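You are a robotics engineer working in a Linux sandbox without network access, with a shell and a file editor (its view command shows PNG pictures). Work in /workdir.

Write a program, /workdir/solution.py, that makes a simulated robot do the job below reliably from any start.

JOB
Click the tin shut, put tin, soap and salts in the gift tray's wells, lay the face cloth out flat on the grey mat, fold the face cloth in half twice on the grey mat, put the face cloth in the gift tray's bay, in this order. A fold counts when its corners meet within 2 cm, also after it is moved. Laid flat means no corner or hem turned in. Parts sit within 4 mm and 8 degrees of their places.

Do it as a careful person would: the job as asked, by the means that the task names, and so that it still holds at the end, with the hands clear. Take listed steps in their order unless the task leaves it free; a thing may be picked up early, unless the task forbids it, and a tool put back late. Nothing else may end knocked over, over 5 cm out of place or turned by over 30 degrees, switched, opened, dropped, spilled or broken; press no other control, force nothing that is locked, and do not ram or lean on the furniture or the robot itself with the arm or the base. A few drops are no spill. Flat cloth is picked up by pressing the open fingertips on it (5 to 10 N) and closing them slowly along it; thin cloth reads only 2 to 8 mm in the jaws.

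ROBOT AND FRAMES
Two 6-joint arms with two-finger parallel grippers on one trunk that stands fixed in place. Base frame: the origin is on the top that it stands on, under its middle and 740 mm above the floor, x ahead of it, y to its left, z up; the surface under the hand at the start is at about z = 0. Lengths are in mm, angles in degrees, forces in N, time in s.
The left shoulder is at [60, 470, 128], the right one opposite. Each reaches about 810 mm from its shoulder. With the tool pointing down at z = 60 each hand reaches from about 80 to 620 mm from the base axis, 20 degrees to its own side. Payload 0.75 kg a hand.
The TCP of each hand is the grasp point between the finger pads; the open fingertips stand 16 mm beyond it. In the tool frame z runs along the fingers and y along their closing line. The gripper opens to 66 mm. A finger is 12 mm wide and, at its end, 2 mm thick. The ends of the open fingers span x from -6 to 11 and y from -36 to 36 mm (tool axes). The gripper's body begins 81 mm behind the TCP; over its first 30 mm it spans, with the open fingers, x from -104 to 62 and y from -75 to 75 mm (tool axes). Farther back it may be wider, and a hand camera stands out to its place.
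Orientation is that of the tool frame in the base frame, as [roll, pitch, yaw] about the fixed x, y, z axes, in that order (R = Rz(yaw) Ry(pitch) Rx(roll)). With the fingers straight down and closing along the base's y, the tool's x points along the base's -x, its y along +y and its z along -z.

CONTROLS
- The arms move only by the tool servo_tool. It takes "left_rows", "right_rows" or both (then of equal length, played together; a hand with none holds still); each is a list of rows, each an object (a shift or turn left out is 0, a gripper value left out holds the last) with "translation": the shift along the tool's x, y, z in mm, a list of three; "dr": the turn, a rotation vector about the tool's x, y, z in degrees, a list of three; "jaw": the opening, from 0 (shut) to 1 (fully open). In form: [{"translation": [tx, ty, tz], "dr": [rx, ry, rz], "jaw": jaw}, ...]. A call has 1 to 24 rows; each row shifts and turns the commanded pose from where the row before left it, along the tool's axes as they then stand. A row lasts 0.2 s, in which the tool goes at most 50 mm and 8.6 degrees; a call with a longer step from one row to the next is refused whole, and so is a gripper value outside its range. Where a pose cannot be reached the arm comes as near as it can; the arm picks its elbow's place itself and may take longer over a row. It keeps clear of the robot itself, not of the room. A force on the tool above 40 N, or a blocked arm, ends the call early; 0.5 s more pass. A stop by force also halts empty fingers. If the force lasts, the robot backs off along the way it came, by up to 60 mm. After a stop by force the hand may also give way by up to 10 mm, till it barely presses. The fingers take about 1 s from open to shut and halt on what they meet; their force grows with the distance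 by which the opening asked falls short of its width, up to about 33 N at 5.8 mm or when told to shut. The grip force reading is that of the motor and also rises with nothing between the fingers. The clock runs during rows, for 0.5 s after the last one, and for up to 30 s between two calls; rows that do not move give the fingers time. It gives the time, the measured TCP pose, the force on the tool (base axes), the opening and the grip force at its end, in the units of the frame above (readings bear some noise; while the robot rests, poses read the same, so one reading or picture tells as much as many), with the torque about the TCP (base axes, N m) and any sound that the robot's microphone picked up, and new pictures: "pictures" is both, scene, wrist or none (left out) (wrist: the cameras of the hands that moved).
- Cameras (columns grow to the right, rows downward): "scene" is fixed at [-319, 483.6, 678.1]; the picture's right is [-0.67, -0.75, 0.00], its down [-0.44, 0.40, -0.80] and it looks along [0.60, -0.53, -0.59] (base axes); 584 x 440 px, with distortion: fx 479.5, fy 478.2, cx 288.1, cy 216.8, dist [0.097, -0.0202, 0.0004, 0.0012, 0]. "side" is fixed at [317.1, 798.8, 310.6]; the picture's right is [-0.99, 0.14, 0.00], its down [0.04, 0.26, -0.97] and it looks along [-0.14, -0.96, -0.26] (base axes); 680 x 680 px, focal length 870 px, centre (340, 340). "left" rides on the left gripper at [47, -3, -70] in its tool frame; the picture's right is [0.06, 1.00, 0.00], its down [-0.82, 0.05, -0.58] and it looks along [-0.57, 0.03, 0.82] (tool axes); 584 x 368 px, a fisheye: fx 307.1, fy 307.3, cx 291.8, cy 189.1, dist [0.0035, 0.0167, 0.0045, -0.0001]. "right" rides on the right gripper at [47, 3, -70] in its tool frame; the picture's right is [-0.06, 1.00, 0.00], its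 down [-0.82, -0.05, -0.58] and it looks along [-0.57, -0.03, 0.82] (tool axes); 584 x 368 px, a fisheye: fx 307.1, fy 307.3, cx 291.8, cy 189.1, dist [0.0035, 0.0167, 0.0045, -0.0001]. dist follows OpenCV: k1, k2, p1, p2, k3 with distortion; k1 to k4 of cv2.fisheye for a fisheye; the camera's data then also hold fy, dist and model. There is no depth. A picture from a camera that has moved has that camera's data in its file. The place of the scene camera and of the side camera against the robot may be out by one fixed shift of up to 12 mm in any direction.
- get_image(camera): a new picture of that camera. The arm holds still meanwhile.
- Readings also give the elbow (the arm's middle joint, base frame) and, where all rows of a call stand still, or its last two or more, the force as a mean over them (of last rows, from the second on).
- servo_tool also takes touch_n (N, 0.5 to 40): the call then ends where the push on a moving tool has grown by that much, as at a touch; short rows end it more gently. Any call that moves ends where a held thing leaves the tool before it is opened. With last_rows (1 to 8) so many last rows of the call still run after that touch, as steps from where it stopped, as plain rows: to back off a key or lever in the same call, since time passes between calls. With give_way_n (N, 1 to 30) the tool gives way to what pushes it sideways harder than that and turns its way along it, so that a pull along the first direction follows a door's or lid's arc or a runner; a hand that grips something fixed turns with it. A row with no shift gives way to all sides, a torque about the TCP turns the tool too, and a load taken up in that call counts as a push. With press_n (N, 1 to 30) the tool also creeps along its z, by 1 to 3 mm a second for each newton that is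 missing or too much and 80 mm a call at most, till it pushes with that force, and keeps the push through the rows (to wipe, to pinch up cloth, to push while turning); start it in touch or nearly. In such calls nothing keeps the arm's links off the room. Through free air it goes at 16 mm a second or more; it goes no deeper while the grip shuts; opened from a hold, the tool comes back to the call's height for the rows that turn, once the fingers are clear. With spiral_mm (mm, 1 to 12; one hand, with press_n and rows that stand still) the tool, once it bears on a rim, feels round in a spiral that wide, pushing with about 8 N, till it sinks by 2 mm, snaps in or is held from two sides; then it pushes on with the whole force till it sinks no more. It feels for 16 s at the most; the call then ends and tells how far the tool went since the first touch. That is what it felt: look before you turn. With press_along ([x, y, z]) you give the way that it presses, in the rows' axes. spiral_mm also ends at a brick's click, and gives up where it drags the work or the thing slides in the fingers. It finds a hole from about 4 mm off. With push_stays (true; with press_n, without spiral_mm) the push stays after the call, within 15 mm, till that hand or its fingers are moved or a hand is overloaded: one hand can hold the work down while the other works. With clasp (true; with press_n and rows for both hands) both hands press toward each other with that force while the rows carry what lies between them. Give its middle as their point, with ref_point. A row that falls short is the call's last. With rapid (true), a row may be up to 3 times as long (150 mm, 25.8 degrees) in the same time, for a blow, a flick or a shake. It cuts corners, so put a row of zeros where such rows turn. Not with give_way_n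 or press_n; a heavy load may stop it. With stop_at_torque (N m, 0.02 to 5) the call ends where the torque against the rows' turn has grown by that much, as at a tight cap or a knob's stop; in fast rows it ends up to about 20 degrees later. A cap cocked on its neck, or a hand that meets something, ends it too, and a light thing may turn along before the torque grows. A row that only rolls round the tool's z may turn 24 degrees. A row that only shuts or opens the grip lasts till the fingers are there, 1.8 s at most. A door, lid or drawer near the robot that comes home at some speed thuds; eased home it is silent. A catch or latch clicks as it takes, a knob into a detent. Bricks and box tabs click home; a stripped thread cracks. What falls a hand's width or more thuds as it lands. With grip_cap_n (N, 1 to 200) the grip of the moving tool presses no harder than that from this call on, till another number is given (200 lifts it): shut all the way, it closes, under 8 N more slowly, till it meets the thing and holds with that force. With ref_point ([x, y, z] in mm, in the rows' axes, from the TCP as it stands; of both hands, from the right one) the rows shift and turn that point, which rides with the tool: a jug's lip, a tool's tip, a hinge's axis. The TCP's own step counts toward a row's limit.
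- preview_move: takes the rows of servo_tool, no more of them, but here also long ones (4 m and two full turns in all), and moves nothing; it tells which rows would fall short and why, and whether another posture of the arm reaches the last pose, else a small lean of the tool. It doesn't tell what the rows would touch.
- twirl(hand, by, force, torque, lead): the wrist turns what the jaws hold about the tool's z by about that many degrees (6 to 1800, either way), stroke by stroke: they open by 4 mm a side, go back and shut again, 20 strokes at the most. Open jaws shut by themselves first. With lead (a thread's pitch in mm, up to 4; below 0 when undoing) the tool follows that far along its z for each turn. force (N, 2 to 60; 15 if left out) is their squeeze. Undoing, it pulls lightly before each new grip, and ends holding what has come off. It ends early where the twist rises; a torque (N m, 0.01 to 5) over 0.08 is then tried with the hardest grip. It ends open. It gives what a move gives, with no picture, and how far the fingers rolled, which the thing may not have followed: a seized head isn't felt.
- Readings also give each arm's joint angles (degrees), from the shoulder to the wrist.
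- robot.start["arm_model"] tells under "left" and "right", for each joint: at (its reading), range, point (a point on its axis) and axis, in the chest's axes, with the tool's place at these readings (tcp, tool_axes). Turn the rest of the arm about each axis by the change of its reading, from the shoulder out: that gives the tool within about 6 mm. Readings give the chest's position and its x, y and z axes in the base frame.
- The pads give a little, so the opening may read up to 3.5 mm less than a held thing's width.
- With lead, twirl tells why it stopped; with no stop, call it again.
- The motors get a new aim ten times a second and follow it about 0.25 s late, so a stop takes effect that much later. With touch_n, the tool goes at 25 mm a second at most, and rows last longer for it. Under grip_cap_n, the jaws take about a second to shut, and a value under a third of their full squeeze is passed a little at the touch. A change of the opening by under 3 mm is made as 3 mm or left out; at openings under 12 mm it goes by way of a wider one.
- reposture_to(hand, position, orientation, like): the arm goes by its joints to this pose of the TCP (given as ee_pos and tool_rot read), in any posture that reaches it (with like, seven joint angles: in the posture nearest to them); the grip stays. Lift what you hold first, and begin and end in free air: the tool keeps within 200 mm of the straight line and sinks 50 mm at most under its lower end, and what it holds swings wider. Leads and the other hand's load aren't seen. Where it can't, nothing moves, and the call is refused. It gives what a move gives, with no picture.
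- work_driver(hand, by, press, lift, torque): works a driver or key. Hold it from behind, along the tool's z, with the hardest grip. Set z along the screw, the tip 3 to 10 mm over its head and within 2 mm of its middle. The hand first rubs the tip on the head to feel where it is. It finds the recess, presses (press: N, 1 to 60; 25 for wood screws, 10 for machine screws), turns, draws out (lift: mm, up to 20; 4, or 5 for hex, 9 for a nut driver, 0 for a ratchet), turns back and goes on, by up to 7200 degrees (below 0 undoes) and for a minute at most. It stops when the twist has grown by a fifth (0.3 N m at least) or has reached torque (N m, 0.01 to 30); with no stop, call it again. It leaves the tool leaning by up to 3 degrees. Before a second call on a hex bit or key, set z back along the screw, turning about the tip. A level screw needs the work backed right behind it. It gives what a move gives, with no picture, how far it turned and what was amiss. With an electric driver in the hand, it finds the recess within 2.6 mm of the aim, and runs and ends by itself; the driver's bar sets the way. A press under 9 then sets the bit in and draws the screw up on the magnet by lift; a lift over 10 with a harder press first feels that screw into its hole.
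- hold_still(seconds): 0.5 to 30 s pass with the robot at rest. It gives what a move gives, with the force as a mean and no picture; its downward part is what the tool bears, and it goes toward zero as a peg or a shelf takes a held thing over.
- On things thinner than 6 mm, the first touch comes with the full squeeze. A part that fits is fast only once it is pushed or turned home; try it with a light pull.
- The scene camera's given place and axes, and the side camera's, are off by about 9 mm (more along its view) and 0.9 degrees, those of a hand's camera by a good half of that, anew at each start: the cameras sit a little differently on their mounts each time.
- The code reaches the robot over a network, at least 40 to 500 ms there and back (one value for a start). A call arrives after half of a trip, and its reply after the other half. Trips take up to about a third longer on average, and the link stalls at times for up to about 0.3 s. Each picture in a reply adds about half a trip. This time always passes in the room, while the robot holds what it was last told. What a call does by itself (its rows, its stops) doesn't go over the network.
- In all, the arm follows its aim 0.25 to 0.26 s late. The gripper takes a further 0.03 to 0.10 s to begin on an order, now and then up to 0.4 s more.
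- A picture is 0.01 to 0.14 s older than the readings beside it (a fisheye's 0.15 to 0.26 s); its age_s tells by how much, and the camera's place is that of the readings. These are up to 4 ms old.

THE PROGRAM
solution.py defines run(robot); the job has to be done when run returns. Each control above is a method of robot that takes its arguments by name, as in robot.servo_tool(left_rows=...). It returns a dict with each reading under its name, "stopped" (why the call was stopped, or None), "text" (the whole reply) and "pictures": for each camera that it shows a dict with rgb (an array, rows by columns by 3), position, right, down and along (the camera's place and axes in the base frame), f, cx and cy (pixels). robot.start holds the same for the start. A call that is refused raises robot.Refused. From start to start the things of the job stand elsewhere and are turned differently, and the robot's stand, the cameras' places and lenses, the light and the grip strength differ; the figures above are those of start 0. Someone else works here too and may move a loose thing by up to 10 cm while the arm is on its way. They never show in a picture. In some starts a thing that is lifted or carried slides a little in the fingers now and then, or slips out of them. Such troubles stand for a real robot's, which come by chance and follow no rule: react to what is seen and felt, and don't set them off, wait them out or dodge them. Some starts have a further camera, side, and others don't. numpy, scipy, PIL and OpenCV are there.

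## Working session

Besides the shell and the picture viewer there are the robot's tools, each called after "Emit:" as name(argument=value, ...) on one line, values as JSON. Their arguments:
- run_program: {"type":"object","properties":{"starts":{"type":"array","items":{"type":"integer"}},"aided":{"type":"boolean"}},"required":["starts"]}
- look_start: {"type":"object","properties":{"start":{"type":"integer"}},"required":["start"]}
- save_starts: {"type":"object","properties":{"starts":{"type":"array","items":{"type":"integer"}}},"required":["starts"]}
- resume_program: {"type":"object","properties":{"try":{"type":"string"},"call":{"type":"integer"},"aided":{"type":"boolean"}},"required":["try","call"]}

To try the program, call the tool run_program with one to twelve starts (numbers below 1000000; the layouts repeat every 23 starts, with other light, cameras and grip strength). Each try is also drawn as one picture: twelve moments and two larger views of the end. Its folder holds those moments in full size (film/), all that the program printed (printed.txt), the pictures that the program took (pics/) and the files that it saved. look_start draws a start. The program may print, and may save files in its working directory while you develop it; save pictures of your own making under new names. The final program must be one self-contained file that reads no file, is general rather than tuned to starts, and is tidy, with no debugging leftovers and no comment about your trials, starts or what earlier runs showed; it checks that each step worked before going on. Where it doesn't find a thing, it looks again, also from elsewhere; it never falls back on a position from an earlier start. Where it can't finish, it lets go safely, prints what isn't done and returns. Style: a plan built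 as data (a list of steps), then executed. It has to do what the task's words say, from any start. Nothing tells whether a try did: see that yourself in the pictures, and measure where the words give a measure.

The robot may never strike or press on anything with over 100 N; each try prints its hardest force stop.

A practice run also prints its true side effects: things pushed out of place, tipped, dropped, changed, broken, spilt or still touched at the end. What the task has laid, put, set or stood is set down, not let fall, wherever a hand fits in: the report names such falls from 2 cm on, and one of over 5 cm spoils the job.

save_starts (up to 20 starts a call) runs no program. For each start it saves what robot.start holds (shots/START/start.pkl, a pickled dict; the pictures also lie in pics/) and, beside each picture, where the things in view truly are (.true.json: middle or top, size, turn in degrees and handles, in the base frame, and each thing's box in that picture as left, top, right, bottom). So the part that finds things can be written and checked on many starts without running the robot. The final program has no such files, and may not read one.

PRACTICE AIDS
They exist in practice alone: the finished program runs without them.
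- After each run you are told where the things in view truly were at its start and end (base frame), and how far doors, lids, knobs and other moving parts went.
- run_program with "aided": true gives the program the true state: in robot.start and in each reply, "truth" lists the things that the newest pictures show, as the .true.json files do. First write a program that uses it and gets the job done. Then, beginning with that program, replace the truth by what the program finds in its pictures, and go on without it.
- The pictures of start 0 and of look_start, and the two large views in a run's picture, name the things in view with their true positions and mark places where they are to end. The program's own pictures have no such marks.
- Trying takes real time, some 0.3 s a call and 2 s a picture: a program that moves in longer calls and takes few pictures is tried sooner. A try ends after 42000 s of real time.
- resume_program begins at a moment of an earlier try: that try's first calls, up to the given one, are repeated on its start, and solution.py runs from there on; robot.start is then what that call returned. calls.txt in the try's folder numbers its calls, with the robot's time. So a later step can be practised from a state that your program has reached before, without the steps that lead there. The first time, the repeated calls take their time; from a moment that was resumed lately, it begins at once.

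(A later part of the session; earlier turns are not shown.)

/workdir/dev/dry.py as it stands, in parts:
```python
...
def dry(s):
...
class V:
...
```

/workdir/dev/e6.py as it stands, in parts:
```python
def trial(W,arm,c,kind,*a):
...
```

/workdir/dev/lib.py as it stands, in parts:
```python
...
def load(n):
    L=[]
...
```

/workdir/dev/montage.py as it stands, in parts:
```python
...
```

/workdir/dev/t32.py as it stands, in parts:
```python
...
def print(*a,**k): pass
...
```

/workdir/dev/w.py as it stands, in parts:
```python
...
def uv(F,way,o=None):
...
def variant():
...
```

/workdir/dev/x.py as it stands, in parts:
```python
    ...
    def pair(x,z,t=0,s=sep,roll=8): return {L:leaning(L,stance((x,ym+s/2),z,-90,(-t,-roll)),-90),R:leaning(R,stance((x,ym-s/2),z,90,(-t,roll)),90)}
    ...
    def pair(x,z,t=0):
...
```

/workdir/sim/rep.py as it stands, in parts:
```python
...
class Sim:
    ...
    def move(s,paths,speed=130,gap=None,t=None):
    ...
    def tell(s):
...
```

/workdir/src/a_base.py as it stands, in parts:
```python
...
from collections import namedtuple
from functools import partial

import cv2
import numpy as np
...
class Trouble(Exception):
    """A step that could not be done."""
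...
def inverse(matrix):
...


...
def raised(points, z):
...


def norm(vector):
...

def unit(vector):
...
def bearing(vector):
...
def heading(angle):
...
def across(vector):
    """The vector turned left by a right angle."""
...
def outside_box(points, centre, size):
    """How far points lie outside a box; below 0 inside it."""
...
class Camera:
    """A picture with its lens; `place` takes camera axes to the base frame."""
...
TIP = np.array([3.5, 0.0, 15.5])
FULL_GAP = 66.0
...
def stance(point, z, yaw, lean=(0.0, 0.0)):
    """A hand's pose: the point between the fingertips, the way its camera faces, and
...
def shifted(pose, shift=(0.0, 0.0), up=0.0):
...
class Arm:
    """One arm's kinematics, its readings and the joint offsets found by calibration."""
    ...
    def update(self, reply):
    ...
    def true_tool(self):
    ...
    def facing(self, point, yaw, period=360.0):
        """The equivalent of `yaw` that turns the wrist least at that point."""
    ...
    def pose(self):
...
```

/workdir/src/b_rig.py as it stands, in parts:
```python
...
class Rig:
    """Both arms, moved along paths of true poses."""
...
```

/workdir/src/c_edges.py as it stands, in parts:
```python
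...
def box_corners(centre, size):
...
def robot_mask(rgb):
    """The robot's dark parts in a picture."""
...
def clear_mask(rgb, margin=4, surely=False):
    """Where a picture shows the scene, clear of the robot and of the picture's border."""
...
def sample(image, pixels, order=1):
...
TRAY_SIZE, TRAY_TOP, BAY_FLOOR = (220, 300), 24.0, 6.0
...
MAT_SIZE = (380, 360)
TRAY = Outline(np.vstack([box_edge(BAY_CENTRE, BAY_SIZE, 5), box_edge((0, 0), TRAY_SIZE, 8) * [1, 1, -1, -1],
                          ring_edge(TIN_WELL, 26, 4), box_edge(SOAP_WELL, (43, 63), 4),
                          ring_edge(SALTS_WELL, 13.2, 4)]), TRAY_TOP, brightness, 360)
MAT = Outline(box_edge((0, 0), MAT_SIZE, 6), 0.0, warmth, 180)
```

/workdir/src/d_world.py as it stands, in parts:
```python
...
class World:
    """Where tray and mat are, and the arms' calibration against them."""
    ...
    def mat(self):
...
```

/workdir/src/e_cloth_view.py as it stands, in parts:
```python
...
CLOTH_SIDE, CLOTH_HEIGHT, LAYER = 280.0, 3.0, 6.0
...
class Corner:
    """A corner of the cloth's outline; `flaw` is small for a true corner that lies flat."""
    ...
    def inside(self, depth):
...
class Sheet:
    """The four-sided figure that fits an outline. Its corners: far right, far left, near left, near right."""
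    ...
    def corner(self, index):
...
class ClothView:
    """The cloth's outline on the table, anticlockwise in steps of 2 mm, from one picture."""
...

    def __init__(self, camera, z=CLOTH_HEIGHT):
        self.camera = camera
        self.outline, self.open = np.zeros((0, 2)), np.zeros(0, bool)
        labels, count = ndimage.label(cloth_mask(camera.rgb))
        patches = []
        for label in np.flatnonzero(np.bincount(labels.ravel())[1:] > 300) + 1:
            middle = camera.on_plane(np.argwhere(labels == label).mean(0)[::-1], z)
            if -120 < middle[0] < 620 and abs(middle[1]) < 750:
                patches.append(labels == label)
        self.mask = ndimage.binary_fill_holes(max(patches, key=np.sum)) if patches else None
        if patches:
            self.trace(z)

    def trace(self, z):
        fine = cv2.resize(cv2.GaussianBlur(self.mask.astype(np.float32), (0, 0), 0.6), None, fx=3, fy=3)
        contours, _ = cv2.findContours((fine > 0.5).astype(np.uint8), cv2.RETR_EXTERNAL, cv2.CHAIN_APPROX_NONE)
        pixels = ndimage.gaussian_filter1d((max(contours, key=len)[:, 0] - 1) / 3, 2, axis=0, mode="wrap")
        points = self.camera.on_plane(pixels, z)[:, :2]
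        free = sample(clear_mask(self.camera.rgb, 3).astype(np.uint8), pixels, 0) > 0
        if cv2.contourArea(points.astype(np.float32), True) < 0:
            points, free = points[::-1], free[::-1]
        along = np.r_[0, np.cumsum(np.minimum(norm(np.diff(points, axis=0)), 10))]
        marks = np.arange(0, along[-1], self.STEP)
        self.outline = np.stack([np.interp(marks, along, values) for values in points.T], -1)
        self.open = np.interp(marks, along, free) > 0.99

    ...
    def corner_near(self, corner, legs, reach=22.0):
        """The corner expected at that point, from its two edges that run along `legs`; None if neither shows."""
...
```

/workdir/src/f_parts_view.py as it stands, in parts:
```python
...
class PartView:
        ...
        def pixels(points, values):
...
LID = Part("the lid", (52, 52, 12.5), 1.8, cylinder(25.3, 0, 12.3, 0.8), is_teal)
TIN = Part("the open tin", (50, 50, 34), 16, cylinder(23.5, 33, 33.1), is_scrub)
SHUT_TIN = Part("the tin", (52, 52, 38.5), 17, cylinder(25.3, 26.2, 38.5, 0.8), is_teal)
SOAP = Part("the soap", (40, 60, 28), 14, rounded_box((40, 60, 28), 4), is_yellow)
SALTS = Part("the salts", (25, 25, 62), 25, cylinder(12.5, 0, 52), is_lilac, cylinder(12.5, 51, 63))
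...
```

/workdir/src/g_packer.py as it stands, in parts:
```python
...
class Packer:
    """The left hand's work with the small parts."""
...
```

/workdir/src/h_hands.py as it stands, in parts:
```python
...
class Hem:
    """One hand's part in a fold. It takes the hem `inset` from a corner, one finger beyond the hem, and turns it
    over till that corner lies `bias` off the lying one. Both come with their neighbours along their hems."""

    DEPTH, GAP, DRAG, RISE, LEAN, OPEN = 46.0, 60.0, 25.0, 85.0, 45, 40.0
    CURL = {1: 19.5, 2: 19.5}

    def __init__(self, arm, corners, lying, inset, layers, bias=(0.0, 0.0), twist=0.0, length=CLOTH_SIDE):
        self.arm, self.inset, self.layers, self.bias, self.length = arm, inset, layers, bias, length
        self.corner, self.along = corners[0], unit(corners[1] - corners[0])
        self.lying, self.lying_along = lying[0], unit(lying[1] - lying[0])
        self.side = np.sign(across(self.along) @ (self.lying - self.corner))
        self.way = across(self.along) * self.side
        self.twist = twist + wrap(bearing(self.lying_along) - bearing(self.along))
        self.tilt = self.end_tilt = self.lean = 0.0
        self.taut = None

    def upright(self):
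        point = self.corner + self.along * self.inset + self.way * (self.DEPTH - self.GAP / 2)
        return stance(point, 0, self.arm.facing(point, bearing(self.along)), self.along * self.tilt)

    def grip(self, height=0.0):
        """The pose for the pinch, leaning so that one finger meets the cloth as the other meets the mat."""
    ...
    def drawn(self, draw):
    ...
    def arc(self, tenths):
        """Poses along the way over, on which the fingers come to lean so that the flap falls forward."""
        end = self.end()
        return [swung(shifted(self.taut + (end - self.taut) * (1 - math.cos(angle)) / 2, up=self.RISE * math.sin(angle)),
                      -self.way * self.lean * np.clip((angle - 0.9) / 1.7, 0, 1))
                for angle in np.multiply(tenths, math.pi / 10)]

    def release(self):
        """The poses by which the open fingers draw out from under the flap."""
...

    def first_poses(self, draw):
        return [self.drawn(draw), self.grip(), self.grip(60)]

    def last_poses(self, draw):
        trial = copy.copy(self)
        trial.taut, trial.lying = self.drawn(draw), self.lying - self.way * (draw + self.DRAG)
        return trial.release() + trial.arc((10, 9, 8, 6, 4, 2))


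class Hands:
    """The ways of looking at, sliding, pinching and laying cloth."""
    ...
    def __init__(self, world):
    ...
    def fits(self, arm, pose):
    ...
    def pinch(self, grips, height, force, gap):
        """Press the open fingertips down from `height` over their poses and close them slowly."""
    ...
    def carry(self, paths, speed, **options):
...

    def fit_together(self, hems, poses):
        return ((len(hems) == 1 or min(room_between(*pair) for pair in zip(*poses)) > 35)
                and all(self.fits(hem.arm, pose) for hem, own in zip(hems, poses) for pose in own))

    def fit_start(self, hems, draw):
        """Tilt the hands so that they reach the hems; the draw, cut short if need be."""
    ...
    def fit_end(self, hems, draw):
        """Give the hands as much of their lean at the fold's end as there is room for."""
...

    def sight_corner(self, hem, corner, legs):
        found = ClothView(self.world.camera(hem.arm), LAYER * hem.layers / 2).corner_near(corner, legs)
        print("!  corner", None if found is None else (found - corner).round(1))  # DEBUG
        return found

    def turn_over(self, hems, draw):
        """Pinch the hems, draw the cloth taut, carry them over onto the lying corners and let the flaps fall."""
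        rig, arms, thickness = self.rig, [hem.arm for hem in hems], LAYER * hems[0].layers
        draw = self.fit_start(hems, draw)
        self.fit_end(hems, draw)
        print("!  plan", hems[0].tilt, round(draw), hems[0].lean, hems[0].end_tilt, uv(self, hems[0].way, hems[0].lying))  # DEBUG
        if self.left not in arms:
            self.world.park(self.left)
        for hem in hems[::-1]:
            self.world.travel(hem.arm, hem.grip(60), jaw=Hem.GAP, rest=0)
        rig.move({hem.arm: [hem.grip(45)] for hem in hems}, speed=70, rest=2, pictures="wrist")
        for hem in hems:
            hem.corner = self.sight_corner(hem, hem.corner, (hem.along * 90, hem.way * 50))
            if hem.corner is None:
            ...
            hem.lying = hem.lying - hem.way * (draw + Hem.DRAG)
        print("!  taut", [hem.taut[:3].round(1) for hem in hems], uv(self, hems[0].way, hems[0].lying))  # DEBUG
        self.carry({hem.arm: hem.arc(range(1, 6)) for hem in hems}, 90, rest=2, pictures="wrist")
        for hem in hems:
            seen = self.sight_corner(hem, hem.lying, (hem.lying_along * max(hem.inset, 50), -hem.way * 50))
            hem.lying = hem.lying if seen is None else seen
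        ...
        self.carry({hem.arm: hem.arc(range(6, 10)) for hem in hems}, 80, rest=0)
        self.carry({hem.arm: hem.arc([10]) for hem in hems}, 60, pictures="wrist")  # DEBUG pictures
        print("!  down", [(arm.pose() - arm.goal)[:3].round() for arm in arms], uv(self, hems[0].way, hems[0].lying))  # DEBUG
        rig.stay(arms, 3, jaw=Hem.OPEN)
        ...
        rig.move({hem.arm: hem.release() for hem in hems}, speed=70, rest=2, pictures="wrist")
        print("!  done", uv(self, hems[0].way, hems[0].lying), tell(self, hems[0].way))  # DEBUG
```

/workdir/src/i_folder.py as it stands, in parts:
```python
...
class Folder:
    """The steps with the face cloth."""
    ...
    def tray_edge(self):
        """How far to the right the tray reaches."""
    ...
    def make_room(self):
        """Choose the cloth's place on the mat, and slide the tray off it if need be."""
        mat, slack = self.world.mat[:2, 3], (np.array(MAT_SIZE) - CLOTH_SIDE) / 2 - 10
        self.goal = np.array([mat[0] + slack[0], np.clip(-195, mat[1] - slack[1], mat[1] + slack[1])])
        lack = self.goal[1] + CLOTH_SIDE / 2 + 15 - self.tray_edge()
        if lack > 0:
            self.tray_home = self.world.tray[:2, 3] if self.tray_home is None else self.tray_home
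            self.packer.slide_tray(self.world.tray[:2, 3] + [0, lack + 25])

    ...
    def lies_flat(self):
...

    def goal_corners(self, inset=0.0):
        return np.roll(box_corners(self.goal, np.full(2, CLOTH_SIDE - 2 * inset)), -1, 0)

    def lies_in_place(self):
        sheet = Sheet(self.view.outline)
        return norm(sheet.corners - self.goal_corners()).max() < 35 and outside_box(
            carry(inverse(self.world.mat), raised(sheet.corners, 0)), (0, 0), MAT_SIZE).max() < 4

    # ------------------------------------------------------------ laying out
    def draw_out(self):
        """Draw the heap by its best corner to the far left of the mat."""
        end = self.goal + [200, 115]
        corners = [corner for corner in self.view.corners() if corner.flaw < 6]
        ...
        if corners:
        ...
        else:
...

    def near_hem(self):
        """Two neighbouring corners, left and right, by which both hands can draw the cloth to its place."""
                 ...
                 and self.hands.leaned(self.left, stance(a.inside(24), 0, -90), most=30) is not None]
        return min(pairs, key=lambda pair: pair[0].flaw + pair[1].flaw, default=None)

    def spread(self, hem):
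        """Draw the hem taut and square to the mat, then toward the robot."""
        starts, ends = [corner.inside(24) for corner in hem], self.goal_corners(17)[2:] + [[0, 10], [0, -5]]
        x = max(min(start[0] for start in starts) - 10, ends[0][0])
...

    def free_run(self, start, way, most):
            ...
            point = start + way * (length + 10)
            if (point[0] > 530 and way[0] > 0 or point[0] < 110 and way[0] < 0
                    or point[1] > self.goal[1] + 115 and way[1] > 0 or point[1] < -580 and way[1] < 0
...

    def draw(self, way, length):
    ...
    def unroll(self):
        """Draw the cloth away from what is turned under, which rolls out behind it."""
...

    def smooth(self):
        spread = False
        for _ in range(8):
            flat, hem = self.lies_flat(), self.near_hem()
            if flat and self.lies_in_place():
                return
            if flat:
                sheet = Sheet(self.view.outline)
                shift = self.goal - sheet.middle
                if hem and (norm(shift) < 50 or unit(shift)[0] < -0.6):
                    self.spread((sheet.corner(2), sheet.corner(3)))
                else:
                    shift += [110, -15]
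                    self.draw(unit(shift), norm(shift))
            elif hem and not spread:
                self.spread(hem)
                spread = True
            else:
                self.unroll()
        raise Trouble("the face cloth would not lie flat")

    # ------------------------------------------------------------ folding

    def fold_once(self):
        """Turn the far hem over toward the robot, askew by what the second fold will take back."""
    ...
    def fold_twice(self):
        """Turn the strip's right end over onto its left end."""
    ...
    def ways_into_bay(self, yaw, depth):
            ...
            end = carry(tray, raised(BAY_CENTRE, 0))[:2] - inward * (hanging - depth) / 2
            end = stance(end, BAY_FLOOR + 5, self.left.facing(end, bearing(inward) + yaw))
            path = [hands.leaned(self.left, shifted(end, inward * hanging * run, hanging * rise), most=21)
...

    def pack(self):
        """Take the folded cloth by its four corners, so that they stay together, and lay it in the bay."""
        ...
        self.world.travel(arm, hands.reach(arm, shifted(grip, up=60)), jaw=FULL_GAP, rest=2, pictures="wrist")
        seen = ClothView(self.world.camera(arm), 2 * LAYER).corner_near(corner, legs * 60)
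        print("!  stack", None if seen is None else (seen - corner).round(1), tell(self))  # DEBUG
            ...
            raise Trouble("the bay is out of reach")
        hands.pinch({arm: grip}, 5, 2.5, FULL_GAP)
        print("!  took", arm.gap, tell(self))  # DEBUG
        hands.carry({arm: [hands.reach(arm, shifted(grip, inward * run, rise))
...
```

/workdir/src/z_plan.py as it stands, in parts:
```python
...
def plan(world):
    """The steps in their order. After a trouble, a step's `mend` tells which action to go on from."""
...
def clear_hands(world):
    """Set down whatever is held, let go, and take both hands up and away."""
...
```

View /workdir/tmp/m1.png

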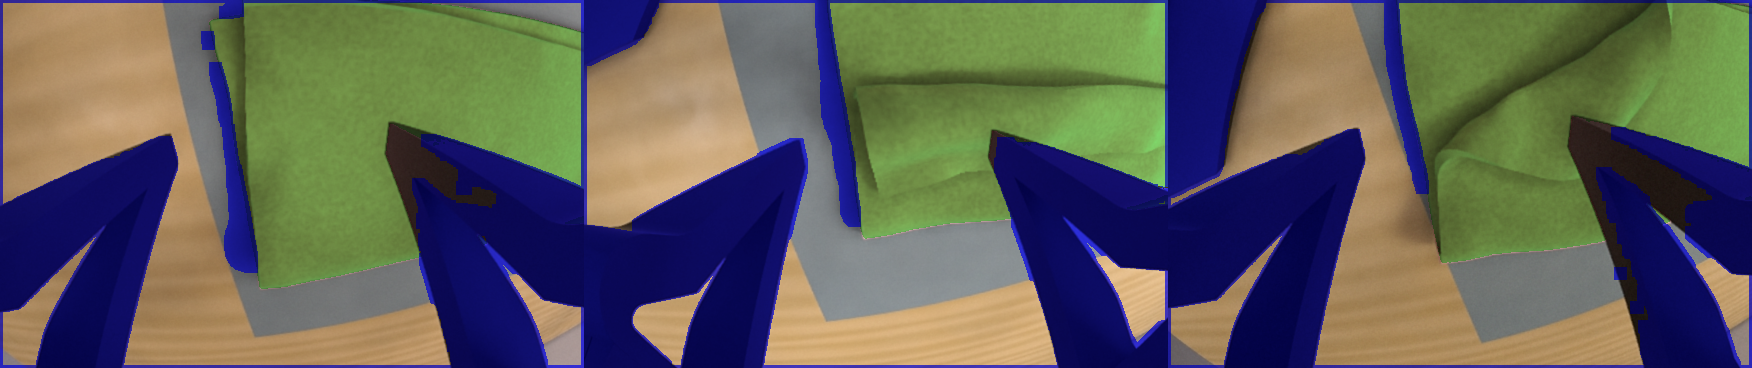

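```bash
cd /workdir && grep -n -A16 "^def clear_mask\|^def cloth_mask\|^def brightness\|^def finger_edges" src/c_edges.py | head -80; python3 - <<'E'
exec(open('/workdir/dev/lib.py').read())
L=load('runs/035_start24'); pic=L[155]['out']['pictures']['right']; v=ClothView(Camera(pic),6)
print(v.outline[v.open][::6].round().astype(int).tolist())
im=pic['rgb']; print(im[150,225:250:3].tolist(), im[160,160:176:3].tolist(), im[150,392:420:5].tolist(), im[300,150:230:20].tolist())
E
```

```text
28:def brightness(rgb):
29-    return 100 * np.log(rgb[..., :2].astype(np.float32).mean(2) + 15)
30-
31-
32-def warmth(rgb):
33-    rgb = rgb.astype(np.float32)
34-    return 300 * (rgb[..., 0] - rgb[..., 2]) / (rgb.sum(2) + 20)
35-
36-
37-def robot_mask(rgb):
38-    """The robot's dark parts in a picture."""
39-    smooth = cv2.GaussianBlur(rgb, (0, 0), 1.2).astype(np.float32)
40-    top = smooth.max(2)
41-    dark = (top < 0.4 * np.percentile(top, 90)) & (smooth[..., 0] - smooth[..., 2] < 6 + 0.22 * top)
42-    return cv2.morphologyEx(dark.astype(np.uint8), cv2.MORPH_OPEN, np.ones((7, 7), np.uint8)) > 0
43-
44-
45:def clear_mask(rgb, margin=4, surely=False):
46-    """Where a picture shows the scene, clear of the robot and of the picture's border."""
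47-    clear = np.pad(~robot_mask(rgb) | surely, 1)
48-    return ndimage.binary_erosion(clear, np.ones((3, 3)), margin)[1:-1, 1:-1]
49-
50-
51-def pinkness(rgb):
52-    """About 0.4 on the face cloth, 0 on grey and below 0 on wood; made up for where red is overexposed."""
53-    red, green, blue = np.moveaxis(np.log(cv2.GaussianBlur(rgb.astype(np.float32), (0, 0), 0.8) + 8), -1, 0)
54-    overexposed = np.clip((np.exp(red) - 246) / 12, 0, 1)
55-    return np.minimum(red - 2 * green + blue, 1.5 * (red - blue)) * (1 + 2 * overexposed)
56-
57-
58:def cloth_mask(rgb):
59-    """The face cloth's pixels."""
60-    pink = (pinkness(rgb) > 0.18) & (rgb[..., 0] > 0.3 * np.percentile(rgb[..., 0], 90))
61-    return ndimage.binary_opening(pink, np.ones((2, 2)))
62-
63-
64-def cover(camera, points):
65-    """The pixels that the convex solid of these points covers."""
66-    hull = cv2.convexHull(np.round(8 * camera.pixels(points)).astype(np.int32))
67-    return cv2.fillConvexPoly(np.zeros(camera.rgb.shape[:2], np.uint8), hull, 1, shift=3) > 0
68-
69-
70-def box_mask(camera, place, size, height, margin):
71-    """The pixels that a box standing at `place` covers."""
72-    corners = box_corners((0, 0), np.asarray(size) + 2 * margin)
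73-    rim = np.vstack([line_edge(a, b, 10) for a, b in zip(corners, np.roll(corners, -1, 0))])
74-    mask = np.zeros(camera.rgb.shape[:2], np.uint8)
--
143:def finger_edges(gap):
144-    """The outlines of both fingers' ends, in the tool frame."""
145-    points, normals, tangents = [], [], []
146-    for side in (-1, 1):
147-        for start, end, normal, shares in (
148-                ((-1.75, 0, 15.2), (-8.6, 0, -25), (-1, 0, 0), np.linspace(0.12, 1, 12)),
149-                ((-1.75, 0, 15.2), (8.6, 0, 15.2), (0, 0, 1), np.linspace(0.2, 0.8, 7)),
150-                ((8.8, -0.5, 15.2), (18.9, 10.4, -25), (1, 0, 0), np.linspace(0.12, 1, 12))):
151-            start, end = ((np.array(point) + [0, gap / 2, 0]) * [1, side, 1] for point in (start, end))
152-            points += list(start + (end - start) * shares[:, None])
153-            normals += [normal] * len(shares)
154-            tangents += [unit(end - start)] * len(shares)
155-    return Edges(np.array(points), np.array(normals, float), np.array(tangents),
156-                 lambda rgb: rgb.max(2).astype(np.float32))
157-
158-
159-class Outline(Edges):
[[150, -271], [295, -276], [306, -276], [312, -268], [313, -257], [312, -245], [312, -234], [312, -222], [311, -211], [311, -199], [311, -188], [311, -176], [312, -165], [293, -168], [282, -173], [271, -178], [260, -182], [249, -187], [238, -192], [228, -197], [216, -200], [205, -198], [210, -188], [150, -65], [150, -77], [149, -89], [149, -101], [149, -113], [148, -125], [148, -136], [148, -148], [148, -160], [148, -172], [148, -184]]
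[[93, 93, 94], [83, 85, 84], [78, 79, 79], [87, 75, 75], [118, 71, 68], [120, 69, 67], [113, 64, 62], [140, 87, 83], [219, 140, 135]] [[50, 39, 38], [50, 38, 37], [50, 39, 37], [51, 39, 38], [50, 39, 37], [49, 36, 33]] [[53, 35, 33], [51, 36, 32], [49, 33, 31], [48, 32, 31], [46, 32, 28], [45, 30, 28]] [[153, 121, 82], [155, 123, 84], [162, 128, 87], [168, 134, 91]]
```

```bash
cd /workdir && python3 - <<'E'
exec(open('/workdir/dev/lib.py').read())
for s in (23,24,26,29,30,31,32,34,35,36):
    L=load('runs/035_start%d'%s); n=0; ks=[]
    for l in open('runs/035_start%d/trace.txt'%s):
        if l.startswith('#'): n=int(l.split()[0][1:])
        if l.startswith('!  corner'): ks.append(n)
    row=[]
    for k in sorted(set(ks)):
        for cam,p in (L[k]['out'].get('pictures') or {}).items():
            rgb=p['rgb']; top=cv2.GaussianBlur(rgb,(0,0),1.2).astype(np.float32).max(2); m=robot_mask(rgb); r=top/np.percentile(top,90)
            f=m.copy(); f[:130]=0; f[:,185:385]=0; sh=m.copy(); sh[:,:185]=0; sh[:,385:]=0; sh[115:]=0
            row.append('%.2f/%.2f'%tuple(np.percentile(r[f],[50,95]))+(' S%.2f'%np.percentile(r[sh],10) if sh.sum()>50 else ''))
    print(s,' | '.join(row))
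E
```

```text
23 
24 0.15/0.22 S0.31 | 0.17/0.23 S0.25 | 0.10/0.21 | 0.25/0.36 S0.29 | 0.18/0.26 S0.33
26 0.20/0.28 | 0.21/0.26 S0.34 | 0.20/0.31 | 0.21/0.34 S0.31 | 0.16/0.22 S0.36 | 0.24/0.36
29 0.14/0.22 S0.33 | 0.18/0.26 | 0.20/0.30 | 0.24/0.36 | 0.17/0.25 | 0.23/0.37
30 0.16/0.23 S0.27 | 0.17/0.22 | 0.19/0.35 | 0.23/0.34 | 0.15/0.26 S0.31
31 0.17/0.23 S0.30 | 0.16/0.22 | 0.14/0.21 | 0.24/0.36 | 0.15/0.28 S0.32
32 0.17/0.23 S0.28 | 0.17/0.26 | 0.18/0.33 | 0.20/0.34 S0.36 | 0.15/0.26 S0.33 | 0.20/0.32
34 0.17/0.22 S0.25 | 0.16/0.26 | 0.18/0.34 | 0.19/0.32 | 0.15/0.24 S0.30 | 0.18/0.27
35 0.15/0.24 S0.27 | 0.19/0.25 S0.36 | 0.20/0.27 S0.33 | 0.26/0.35 | 0.15/0.26 S0.30 | 0.21/0.35
36 0.19/0.24 S0.28 | 0.16/0.24 | 0.22/0.34 | 0.22/0.34 | 0.17/0.25 S0.31 | 0.23/0.38
```

```bash
cd /workdir && cp -r src tmp/src_035 && python3 - <<'E'
def sub(p,a,b,n=1):
    s=open(p).read(); assert s.count(a)>=1,(p,a); open(p,'w').write(s.replace(a,b) if n==0 else s.replace(a,b,n))
e='src/e_cloth_view.py'
sub(e,"def __init__(self, camera, z=CLOTH_HEIGHT):\n        self.camera = camera","def __init__(self, camera, z=CLOTH_HEIGHT, surely=False):\n        self.camera, self.clear = camera, clear_mask(camera.rgb, 3, surely)")
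sub(e,"sample(clear_mask(self.camera.rgb, 3).astype(np.uint8), pixels, 0)","sample(self.clear.astype(np.uint8), pixels, 0)")
h='src/h_hands.py'
sub(h,"bias=(0.0, 0.0), twist=0.0, length=CLOTH_SIDE):","bias=(0.0, 0.0), twist=0.0, length=CLOTH_SIDE):")
sub(h,"return stance(point, 0, self.arm.facing(point, bearing(self.along)), self.along * self.tilt)",
      "yaw = bearing(self.along if self.layers == 1 else -self.along)\n        return stance(point, 0, self.arm.facing(point, yaw), self.along * self.tilt)")
sub(h,"np.clip((angle - 0.9) / 1.7, 0, 1))","np.clip(angle - math.pi / 2, 0, 1))")
sub(h,"    def first_poses(self, draw):",'''    def wipe(self):
        """The poses by which shut fingertips sweep over the flap, just above it, to push out what stands in a ridge."""
        along, end = heading(bearing(self.along) + self.twist), self.end()
        point = self.lying + self.bias + along * 25
        return [np.r_[point - across(along) * self.side * back, 2 * LAYER * self.layers + up, end[3:]]
                for back, up in ((85, 35), (85, self.SKIM + 5), (80, self.SKIM), (10, self.SKIM), (10, 40))]

    def first_poses(self, draw):''')
sub(h,"    CURL = {1: 19.5, 2: 19.5}","    CURL, SKIM = {1: 19.5, 2: 19.5}, 4.0")
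sub(h,"return trial.release() + trial.arc((10, 9, 8, 6, 4, 2))","return trial.release() + trial.arc((10, 9, 8, 6, 4, 2)) + trial.wipe()[::3]")
sub(h,'''    def sight_corner(self, hem, corner, legs):
        found = ClothView(self.world.camera(hem.arm), LAYER * hem.layers / 2).corner_near(corner, legs)
''','''    def close_view(self, arm, height):
        """The cloth in the newest picture, from close by; what is dark beyond and between the fingertips is shadow."""
        camera = self.world.camera(arm)
        tips = camera.pixels(carry(arm.true_tool(), TIP + np.outer([-1, 1], [0, arm.gap / 2, 0])))
        rows, columns = np.indices(camera.rgb.shape[:2])
        between = np.abs(columns - tips[:, 0].mean()) < np.ptp(tips[:, 0]) / 2 - 15
        return ClothView(camera, height, between | (rows < tips[:, 1].min() - 20))

    def sight_corner(self, hem, corner, legs):
        found = self.close_view(hem.arm, LAYER * hem.layers / 2).corner_near(corner, legs)
''')
sub(h,'''        self.carry({hem.arm: hem.arc([10]) for hem in hems}, 60, pictures="wrist")  # DEBUG pictures''','''        self.carry({hem.arm: hem.arc([10]) for hem in hems}, 60)''')
sub(h,'''        print("!  done", uv(self, hems[0].way, hems[0].lying), tell(self, hems[0].way))  # DEBUG''','''        print("!  done", uv(self, hems[0].way, hems[0].lying), tell(self, hems[0].way))  # DEBUG
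        rig.move({hem.arm: hem.wipe()[:2] for hem in hems}, speed=80, jaw=0)
        rig.move({hem.arm: hem.wipe()[2:4] for hem in hems}, speed=50)
        print("!  skim", [(arm.pose() - arm.goal)[:3].round() for arm in arms])  # DEBUG
        rig.move({hem.arm: hem.wipe()[4:] for hem in hems}, speed=80, rest=4, jaw=FULL_GAP, pictures="wrist")
        print("!  wiped", uv(self, hems[0].way, hems[0].lying), tell(self, hems[0].way))  # DEBUG''')
f='src/i_folder.py'
sub(f,'''        mat, slack = self.world.mat[:2, 3], (np.array(MAT_SIZE) - CLOTH_SIDE) / 2 - 10
        self.goal = np.array([mat[0] + slack[0], np.clip(-195, mat[1] - slack[1], mat[1] + slack[1])])
        lack = self.goal[1] + CLOTH_SIDE / 2 + 15 - self.tray_edge()
        if lack > 0:
''','''        mat, slack = self.world.mat[:2, 3], (np.array(MAT_SIZE) - CLOTH_SIDE) / 2 - 14
        beside = self.tray_edge() - CLOTH_SIDE / 2 - 18
        self.goal = np.clip([210, beside if -186 < beside < -150 else -150], mat - slack, mat + slack)
        lack = self.goal[1] - beside
        if lack > 3:
''')
sub(f,'''    def goal_corners(self, inset=0.0):
        return np.roll(box_corners(self.goal, np.full(2, CLOTH_SIDE - 2 * inset)), -1, 0)

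    def lies_in_place(self):
        sheet = Sheet(self.view.outline)
        return norm(sheet.corners - self.goal_corners()).max() < 35 and outside_box(
            carry(inverse(self.world.mat), raised(sheet.corners, 0)), (0, 0), MAT_SIZE).max() < 4
''','''    def overhang(self, sheet):
        return outside_box(carry(inverse(self.world.mat), raised(sheet.corners, 0)), (0, 0), MAT_SIZE).max()
''')
sub(f,"end = self.goal + [200, 115]","end = np.array([425.0, min(max(self.goal[1] + 115, -25), self.tray_edge() - 30)])")
sub(f,"return min(pairs, key=lambda pair: pair[0].flaw + pair[1].flaw, default=None)","return min(pairs, default=None,\n                   key=lambda pair: pair[0].flaw + pair[1].flaw + abs(bearing(pair[0].point - pair[1].point) - 90) / 3)")
sub(f,"starts, ends = [corner.inside(24) for corner in hem], self.goal_corners(17)[2:] + [[0, 10], [0, -5]]",
      "starts = [corner.inside(24) for corner in hem]\n        ends = np.array([max(self.goal[0], 215), self.goal[1]]) + [[-130, 133], [-130, -128]]")
sub(f,"point[0] < 110 and way[0] < 0","point[0] < (110 if point[1] > -130 else 40) and way[0] < 0")
s=open(f).read(); a=s.index("    def smooth(self):"); b=s.index("    # ------------------------------------------------------------ folding")
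s=s[:a]+'''    def smooth(self):
        spread = False
        for attempt in range(8):
            if self.lies_flat():
                sheet = Sheet(self.view.outline)
                shift, askew = self.goal - sheet.middle, abs(bearing(sheet.ahead))
                print("!  place", shift.round(), round(askew), round(self.overhang(sheet)))  # DEBUG
                if askew < 11 and np.all(np.abs(shift) < [32, 22]) and self.overhang(sheet) < 2 * attempt + 2:
                    return
                if askew < 7:
                    self.draw(unit(shift), norm(shift) + 8)
                elif shift[0] < -45 and self.near_hem():
                    self.spread((sheet.corner(2), sheet.corner(3)))
                else:
                    shift += [90, 0]
                    self.draw(unit(shift), norm(shift))
            elif self.near_hem() and not spread:
                self.spread(self.near_hem())
                spread = True
            else:
                self.unroll()
        raise Trouble("the face cloth would not lie flat")

'''+s[b:]
s=s.replace("hands.pinch({arm: grip}, 5, 2.5, FULL_GAP)","hands.pinch({arm: grip}, 5 if depth < 30 else 26, 5, FULL_GAP)")
s=s.replace('''print("!  took", arm.gap, tell(self))''','''print("!  took", arm.gap, (arm.pose() - grip)[:3].round(), tell(self))''')
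s=s.replace("seen = ClothView(self.world.camera(arm), 2 * LAYER).corner_near(corner, legs * 60)","seen = hands.close_view(arm, LAYER).corner_near(corner, legs * 60)")
s=s.replace("end = stance(end, BAY_FLOOR + 5, self","end = stance(end, BAY_FLOOR + (5 if depth < 30 else 14), self")
open(f,'w').write(s)
E
grep -n "def free_run" -A10 src/i_folder.py | head -3
cat > dev/snap.py <<'E'

def snap(F,tag):
    import pickle
    W,P=F.world,F.packer; names={TRAY:'TRAY',MAT:'MAT',LID:'LID',TIN:'TIN',SHUT_TIN:'SHUT_TIN',SOAP:'SOAP',SALTS:'SALTS'}
    pickle.dump(dict(n=W.rig.robot.n,arms=[a.__dict__ for a in W.arms],W={names[k]:v for k,v in W.places.items()},P={names[k]:v for k,v in P.places.items()},
        seated=[names[k] for k in P.seated],F={k:v for k,v in F.__dict__.items() if v is None or isinstance(v,(np.ndarray,float,int))},
        view=None if F.view is None else {k:v for k,v in F.view.__dict__.items() if k!='camera'}),open('snap_%s.pkl'%tag,'wb'))
    print('   snap',tag,W.rig.robot.n)
def restore(robot,run,s,tag):
    import pickle
    d=pickle.load(open('/workdir/runs/%03d_start%d/snap_%s.pkl'%(run,s,tag),'rb')); rig=Rig.__new__(Rig); rig.robot,rig.reply,rig.snaps=robot,robot.start,0
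    rig.left,rig.right=Arm.__new__(Arm),Arm.__new__(Arm)
    for a,x in zip((rig.left,rig.right),d['arms']): a.__dict__=x; a.update(robot.start)
    W=World(rig); g=globals(); W.places={g[k]:v for k,v in d['W'].items()}; P=Packer(W); P.places={g[k]:v for k,v in d['P'].items()}; P.seated={g[k] for k in d['seated']}
    F=Folder(W,P); F.__dict__.update(d['F'])
    if d['view']: F.view=ClothView.__new__(ClothView); F.view.__dict__=d['view']
    return F
E
cat > dev/e19.py <<'E'

def run(robot):
    W=World(Rig(robot)); steps=plan(W); n=variant(); F=steps[6].action.__self__
    Folder.INSET=(36,46,56)[n%3]; Folder.DEPTH=(22,45)[n%2]; Hem.SKIM=(2,5)[n//6%2]
    print('! V',n,Folder.INSET,Folder.DEPTH,Hem.SKIM)
    for k,step in enumerate(steps):
        try:
            if k>5: snap(F,str(k))
            print('! step',step.name,'%.0f'%W.rig.reply['time_s']) if step.name[:3] in('lay','hav') else 0; step.action()
        except Trouble as e:
            print('! trouble',e)
            if 'meet' not in str(e): break
    clear_hands(W)
ECHO=0
E
cat dev/dry.py | head -40
```

```text
91:    def free_run(self, start, way, most):
92-        """How far a fingertip can draw the cloth that way before it nears the tray, the robot or the wall."""
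93-        for length in range(0, int(most), 10):
# dry run of an experiment's geometry: dry.py files... ; poses are only checked, nothing is simulated
exec(open('/workdir/dev/lib.py').read())
for f in sys.argv[1:]: exec(compile(open(f).read(),f,'exec'))
def dry(s):
    st=pickle.load(open(f'/workdir/shots/{s}/start.pkl','rb')); T={}
    for f in glob.glob(f'/workdir/shots/{s}/pics/*.true.json'):
        for t in json.load(open(f))['things']: T[t['name']]=t
    rig=Rig(FakeRobot(st)); W=World(rig); t=T["gift tray's bay"]
    W.places={TRAY:flat_frame(*t['top'][:2],t['yaw'])@flat_frame(0,41,0),MAT:flat_frame(*T['grey mat']['top'][:2],0)}
    def play(tracks,jaw=None,pictures=None,**o):
        for a,tr in tracks.items():
            bad=[p.round() for p in tr if p is not None and not(W.can_stand(a,p,5) and W.headroom(p)>2)]
            if bad: print('  BAD',a.side,len(bad),bad[0],a.reaches(bad[0]),round(W.headroom(bad[0])))
            for p in tr:
                if p is not None: a.goal=p
            a.gap=8.; a.grip=20
        return True
    rig.play=play
    for a in W.arms: a.pose=(lambda a=a:a.goal); a.goal=W.rest_pose(a)
    P=Packer(W); F=Folder(W,P)
    def slide(p): W.places[TRAY]=frame(raised(p-W.tray[:2,3],0))@W.tray
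    P.slide_tray=slide; F.make_room(); return F
class V:
    def __init__(s,c,size):
        q=box_corners(c,size); s.outline=np.vstack([line_edge(a,b,2)[:,:2] for a,b in zip(q,np.roll(q,-1,0))]); s.whole=True; s.middle=np.array(c); s.area=size[0]*size[1]
```

```bash
cd /workdir && cat > dev/t29.py <<'E'
import sys; ARG=sys.argv[1:]; sys.argv=sys.argv[:1]
exec(open('/workdir/dev/dry.py').read())
uv=tell=lambda *a:''; trueC=lambda F:np.zeros((4,3))
import builtins
def print(*a,**k):
    if any(w in str(a[0]) for w in('bent','BAD','==','unreach','trouble','plan')): builtins.print(*a,end=' ')
class CV:
    def corner_near(s,c,*a): return c
Hands.close_view=lambda *a:CV()
for s in map(int,ARG):
    builtins.print(); print('==',s); F=dry(s); F.world.camera=lambda a:None; F.packer.find_tray=lambda:None; builtins.print(F.goal.round(),round(F.tray_edge()),'slid' if F.tray_home is not None else '',end=' ')
    sizes=[(279,279),(142,286),(142,142)]
    def find(p,*a): F.view=V(p,sizes.pop(0)); builtins.print(p.round(),end=' ')
    F.find=find; F.hands.view=lambda *a:None
    try:
        y=min(max(F.goal[1] + 115, -25), F.tray_edge() - 30)
        F.spread((Corner(np.array([190.,y-135]),-15,90,0),Corner(np.array([345.,y-360]),92,90,0)))
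        F.fold_once(); F.fold_twice(); F.pack()
    except Trouble as e: print('trouble',e)
E
(python3 dev/t29.py 0 1 2 3 4 5 6 7 8 9 > tmp/a.txt & python3 dev/t29.py 10 11 12 13 14 15 16 17 18 19 > tmp/b.txt; wait); cat tmp/a.txt tmp/b.txt
```

```text
== 0 [ 210. -169.] -11  [ 210. -169.] !  plan 12 55 45 16    BAD left 1 [384. -54.  39. -90.  -0. -12.] False 98 [ 220. -170.] !  plan 0 10 45 8  [ 219. -132.] 
== 1 [ 210. -136.] 21  ! unreachable left [ 85.  -3.   0. -90.  -6.  -8.] trouble the face cloth is out of the left hand's reach 
== 2 [ 210. -136.] 75  ! unreachable left [ 85.  -3.   0. -90.  -6.  -8.] trouble the face cloth is out of the left hand's reach 
== 3 [ 210. -184.] 69  [ 210. -184.] !  plan 16 55 35 16  [ 220. -184.] !  plan 0 10 45 0  [ 219. -146.] 
== 4 [ 210. -184.] 92  [ 210. -184.] !  plan 16 55 35 16    BAD left 1 [384. -69.  39. -90.  -0. -16.] True 97 [ 220. -184.] !  plan 0 10 45 0  [ 219. -146.] 
== 5 [210. -86.] 77  [210. -86.] !  plan 8 55 45 8  [220. -86.] !  plan 0 10 30 8  [219. -48.] 
== 6 [ 210. -136.] 26  ! unreachable left [ 85.  -3.   0. -90.  -6.  -8.] trouble the face cloth is out of the left hand's reach 
== 7 [ 210. -184.] 26  [ 210. -184.] !  plan 16 55 35 16    BAD left 1 [384. -69.  39. -90.  -0. -16.] False 97 [ 220. -184.] !  plan 0 10 45 0  [ 219. -146.] 
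== 8 [ 210. -150.] 33 slid ! unreachable left [ 85. -17.   0. -90.  -6.  -8.] trouble the face cloth is out of the left hand's reach 
== 9 [ 210. -184.] 33  [ 210. -184.] !  plan 16 55 35 16    BAD left 1 [384. -69.  39. -90.  -0. -16.] True 97 [ 220. -184.] !  plan 0 10 45 0  [ 219. -146.] 
== 10 [ 210. -136.] 43  ! unreachable left [ 85.  -3.   0. -90.  -6.  -8.] trouble the face cloth is out of the left hand's reach 
== 11 [ 210. -184.] -16    BAD left 2 [ 213. -187.   28.  -90.   -2.  -26.] False 81   BAD left 1 [ 213. -187.    9.  -90.   -2.  -26.] True 62 [ 210. -184.] !  plan 16 55 35 16    BAD left 1 [384. -69.  39. -90.  -0. -16.] True 97 [ 220. -184.] !  plan 0 10 45 0  [ 219. -146.] 
== 12 [ 210. -184.] 67  [ 210. -184.] !  plan 16 55 35 16    BAD left 1 [384. -69.  39. -90.  -0. -16.] True 97 [ 220. -184.] !  plan 0 10 45 0  [ 219. -146.] 
== 13 [ 210. -184.] 17  [ 210. -184.] !  plan 16 55 35 16    BAD left 1 [384. -69.  39. -90.  -0. -16.] True 97 [ 220. -184.] !  plan 0 10 45 0  [ 219. -146.] 
== 14 [ 210. -136.] 47 slid ! unreachable left [ 85.  -3.   0. -90.  -6.  -8.] trouble the face cloth is out of the left hand's reach 
== 15 [ 210. -136.] 47 slid ! unreachable left [ 85.  -3.   0. -90.  -6.  -8.] trouble the face cloth is out of the left hand's reach 
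== 16 [ 210. -136.] 82  ! unreachable left [ 85.  -3.   0. -90.  -6.  -8.] trouble the face cloth is out of the left hand's reach 
== 17 [ 210. -184.] -1 slid [ 210. -184.] !  plan 16 55 35 16    BAD left 1 [384. -69.  39. -90.  -0. -16.] True 97 [ 220. -184.] !  plan 0 10 45 0  [ 219. -146.] 
== 18 [ 210. -150.] 79  ! unreachable left [ 85. -17.   0. -90.  -6.  -8.] trouble the face cloth is out of the left hand's reach 
== 19 [ 171. -150.] 75  ! unreachable left [ 85. -17.   0. -90.  -6.  -8.] trouble the face cloth is out of the left hand's reach 
```

```bash
cd /workdir && sed -i 's/ends = np.array(\[max(self.goal\[0\], 215), self.goal\[1\]\]) + \[\[-130, 133\], \[-130, -128\]\]/ends = np.array([102.0, self.goal[1]]) + [[0, 133], [0, -128]]/; s/np.clip(\[210, beside/np.clip([215, beside/' src/i_folder.py && sed -i 's/trial.arc((10, 9, 8, 6, 4, 2))/trial.arc((10, 9, 8, 6, 4, 2, 1))/' src/h_hands.py && (python3 dev/t29.py 0 1 2 3 4 5 6 7 8 9 > tmp/a.txt & python3 dev/t29.py 10 11 12 13 14 15 16 17 18 19 > tmp/b.txt; wait); cat tmp/a.txt tmp/b.txt
```

```text
== 0 [ 215. -169.] -11  [ 215. -169.] !  plan 12 50 15 24  [ 220. -170.] !  plan 0 10 45 8  [ 219. -132.] 
== 1 [ 215. -136.] 21    BAD left 1 [ 213. -162.   17.  -90.   -3.  -20.] True 71 [ 215. -136.] !  plan 8 50 45 8  [ 220. -136.] !  plan 0 10 35 8  [219. -98.] 
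== 2 [ 215. -136.] 75    BAD left 1 [ 213. -162.   17.  -90.   -3.  -20.] True 71 [ 215. -136.] !  plan 8 50 45 8  [ 220. -136.] !  plan 0 10 40 8  [219. -98.] 
== 3 [ 215. -184.] 69  [ 215. -184.] !  plan 16 50 35 16  [ 220. -184.] !  plan 0 10 45 0  [ 219. -146.] 
== 4 [ 215. -184.] 92  [ 215. -184.] !  plan 16 50 15 24  [ 220. -184.] !  plan 0 10 45 0  [ 219. -146.] 
== 5 [215. -86.] 77  [215. -86.] !  plan 8 50 45 8  [220. -86.] !  plan 0 10 30 8  [219. -48.] 
== 6 [ 215. -136.] 26    BAD left 1 [ 213. -162.   17.  -90.   -3.  -20.] True 71 [ 215. -136.] !  plan 8 50 45 8  [ 220. -136.] !  plan 0 10 30 0  [219. -98.] 
== 7 [ 215. -184.] 26  [ 215. -184.] !  plan 16 50 15 24  [ 220. -184.] !  plan 0 10 45 0  [ 219. -146.] 
== 8 [ 215. -150.] 33 slid [ 215. -150.] !  plan 8 50 45 8  [ 220. -150.] !  plan 0 10 45 16  [ 219. -112.] 
== 9 [ 215. -184.] 33  [ 215. -184.] !  plan 16 50 15 24  [ 220. -184.] !  plan 0 10 45 0  [ 219. -146.] 
== 10 [ 215. -136.] 43    BAD left 1 [ 213. -162.   17.  -90.   -3.  -20.] True 71 [ 215. -136.] !  plan 8 50 45 8  [ 220. -136.] !  plan 0 10 40 8  [219. -98.] 
== 11 [ 215. -184.] -16    BAD left 2 [ 213. -187.   28.  -90.   -2.  -26.] False 81   BAD left 1 [ 213. -187.    9.  -90.   -2.  -26.] True 62 [ 215. -184.] !  plan 16 50 20 16  [ 220. -184.] !  plan 0 10 45 0  [ 219. -146.] 
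== 12 [ 215. -184.] 67  [ 215. -184.] !  plan 16 50 15 24  [ 220. -184.] !  plan 0 10 45 0  [ 219. -146.] 
== 13 [ 215. -184.] 17  [ 215. -184.] !  plan 16 50 15 24  [ 220. -184.] !  plan 0 10 45 0  [ 219. -146.] 
== 14 [ 215. -136.] 47 slid   BAD left 1 [ 213. -162.   17.  -90.   -3.  -20.] True 71 [ 215. -136.] !  plan 8 50 45 8  [ 220. -136.] !  plan 0 10 40 8  [219. -98.] 
== 15 [ 215. -136.] 47 slid   BAD left 1 [ 213. -162.   17.  -90.   -3.  -20.] True 71 [ 215. -136.] !  plan 8 50 45 8  [ 220. -136.] !  plan 0 10 40 8  [219. -98.] 
== 16 [ 215. -136.] 82    BAD left 1 [ 213. -162.   17.  -90.   -3.  -20.] True 71 [ 215. -136.] !  plan 8 50 45 8  [ 220. -136.] !  plan 0 10 40 8  [219. -98.] 
== 17 [ 215. -184.] -1 slid [ 215. -184.] !  plan 16 50 15 24  [ 220. -184.] !  plan 0 10 45 0  [ 219. -146.] 
== 18 [ 215. -150.] 79  [ 215. -150.] !  plan 8 50 45 8  [ 220. -150.] !  plan 0 10 45 16  [ 219. -112.] 
== 19 [ 171. -150.] 75  [ 171. -150.] !  plan 8 94 45 8  [ 220. -150.] !  plan 0 10 45 16  [ 219. -112.] 
```

```bash
cd /workdir && python3 - <<'E'
h='src/h_hands.py'; s=open(h).read()
a=s.index("    def fit_together(self"); b=s.index("    def close_view(self")
s=s[:a]+'''    def suit(self, hems, options, poses):
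        """Give each hem one of the earliest options whose poses suit its arm and keep the hands apart."""
        fitting = []
        for hem in hems:
            trials = ((rank, option, poses(hem.trial(option))) for rank, option in enumerate(options))
            fitting.append(list(islice((trial for trial in trials if all(self.fits(hem.arm, pose) for pose in trial[2])), 6)))
        for choice in sorted(product(*fitting), key=lambda choice: sum(rank ** 2 for rank, _, _ in choice)):
            if len(hems) == 1 or min(map(room_between, choice[0][2], choice[1][2])) > 35:
                for hem, (_, option, _) in zip(hems, choice):
                    vars(hem).update(option)
                return True
        return False

    def lay_out_moves(self, hems, draw):
        """Tilt the hands as little, and lean them at the end as far, as may be; the draw, cut short if need be."""
        starts = [{"tilt": tilt} for tilt in sorted(range(-36, 37, 4), key=abs)]
        ends = [{"lean": lean, "end_tilt": tilt}
                for lean in range(Hem.LEAN, -1, -5) for tilt in sorted(range(-24, 25, 4), key=abs)]
        for draw in np.r_[np.arange(draw, 10, -12), 10]:
            if (self.suit(hems, starts, lambda hem: hem.first_poses(draw))
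                    and self.suit(hems, ends, lambda hem: hem.last_poses(draw))):
                return draw
        raise Trouble("there is no room to fold the face cloth")

'''+s[b:]
s=s.replace("        draw = self.fit_start(hems, draw)\n        self.fit_end(hems, draw)\n","        draw = self.lay_out_moves(hems, draw)\n")
s=s.replace('print("!  plan", hems[0].tilt, round(draw), hems[0].lean, hems[0].end_tilt,','print("!  plan", round(draw), [(h.tilt, h.lean, h.end_tilt) for h in hems],')
s=s.replace('''        return [self.drawn(draw), self.grip(), self.grip(60)]''','''        return [shifted(self.drawn(draw), up=35), self.drawn(draw), self.grip(), self.grip(60)]''')
s=s.replace('''        trial = copy.copy(self)
        trial.taut, trial.lying = self.drawn(draw), self.lying - self.way * (draw + self.DRAG)
''','''        trial = self.trial({"taut": self.drawn(draw), "lying": self.lying - self.way * (draw + self.DRAG)})
''')
s=s.replace('''    def first_poses(self, draw):''','''    def trial(self, changes):
        other = copy.copy(self)
        vars(other).update(changes)
        return other

    def first_poses(self, draw):''')
s=s.replace("trial.arc((10, 9, 8, 6, 4, 2, 1))","trial.arc((10, 9, 8, 6, 4, 2))")
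open(h,'w').write(s)
p='src/a_base.py'; s=open(p).read(); s=s.replace("from functools import partial\n","from functools import partial\nfrom itertools import islice, product\n"); open(p,'w').write(s)
E
time (python3 dev/t29.py 0 1 3 4 5 > tmp/a.txt & python3 dev/t29.py 6 8 11 17 19 > tmp/b.txt; wait); cat tmp/a.txt tmp/b.txt
```

```text
== 0 [ 215. -169.] -11  [ 215. -169.] !  plan 50 [(16, 45, 4), (0, 45, 8)]  [ 220. -170.] !  plan 10 [(0, 45, 4)]  [ 219. -132.] 
== 1 [ 215. -136.] 21    BAD left 1 [ 213. -162.   17.  -90.   -3.  -20.] True 71 [ 215. -136.] !  plan 50 [(8, 45, 4), (4, 45, 8)]  [ 220. -136.] !  plan 10 [(0, 40, 12)]    BAD right 1 [194. -81.  40. 184.  13. -39.] True -5 [219. -98.] 
== 3 [ 215. -184.] 69  [ 215. -184.] !  plan 50 [(20, 45, 4), (0, 45, 8)]  [ 220. -184.] !  plan 10 [(0, 45, 0)]  [ 219. -146.] 
== 4 [ 215. -184.] 92  [ 215. -184.] !  plan 50 [(20, 45, 4), (0, 45, 8)]  [ 220. -184.] !  plan 10 [(0, 45, 0)]  [ 219. -146.] 
== 5 [215. -86.] 77  [215. -86.] !  plan 50 [(4, 45, 4), (8, 45, 8)]  [220. -86.] !  plan 10 [(0, 30, 4)]  [219. -48.] 
== 6 [ 215. -136.] 26    BAD left 1 [ 213. -162.   17.  -90.   -3.  -20.] True 71 [ 215. -136.] !  plan 50 [(8, 45, 4), (4, 45, 8)]  [ 220. -136.] !  plan 10 [(0, 30, 0)]  [219. -98.] 
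== 8 [ 215. -150.] 33 slid [ 215. -150.] !  plan 50 [(12, 45, 4), (0, 45, 8)]  [ 220. -150.] !  plan 10 [(0, 45, 12)]  [ 219. -112.] 
== 11 [ 215. -184.] -16    BAD left 2 [ 213. -187.   28.  -90.   -2.  -26.] False 81   BAD left 1 [ 213. -187.    9.  -90.   -2.  -26.] True 62 [ 215. -184.] !  plan 50 [(20, 45, 4), (0, 45, 8)]  [ 220. -184.] !  plan 10 [(0, 45, 0)]  [ 219. -146.] 
== 17 [ 215. -184.] -1 slid [ 215. -184.] !  plan 50 [(20, 45, 4), (0, 45, 8)]  [ 220. -184.] !  plan 10 [(0, 45, 0)]  [ 219. -146.] 
== 19 [ 171. -150.] 75  [ 171. -150.] !  plan 94 [(12, 45, 4), (0, 45, 8)]  [ 220. -150.] !  plan 10 [(0, 45, 12)]  [ 219. -112.] 
real	0m7.843s
user	0m14.847s
sys	0m0.132s
```

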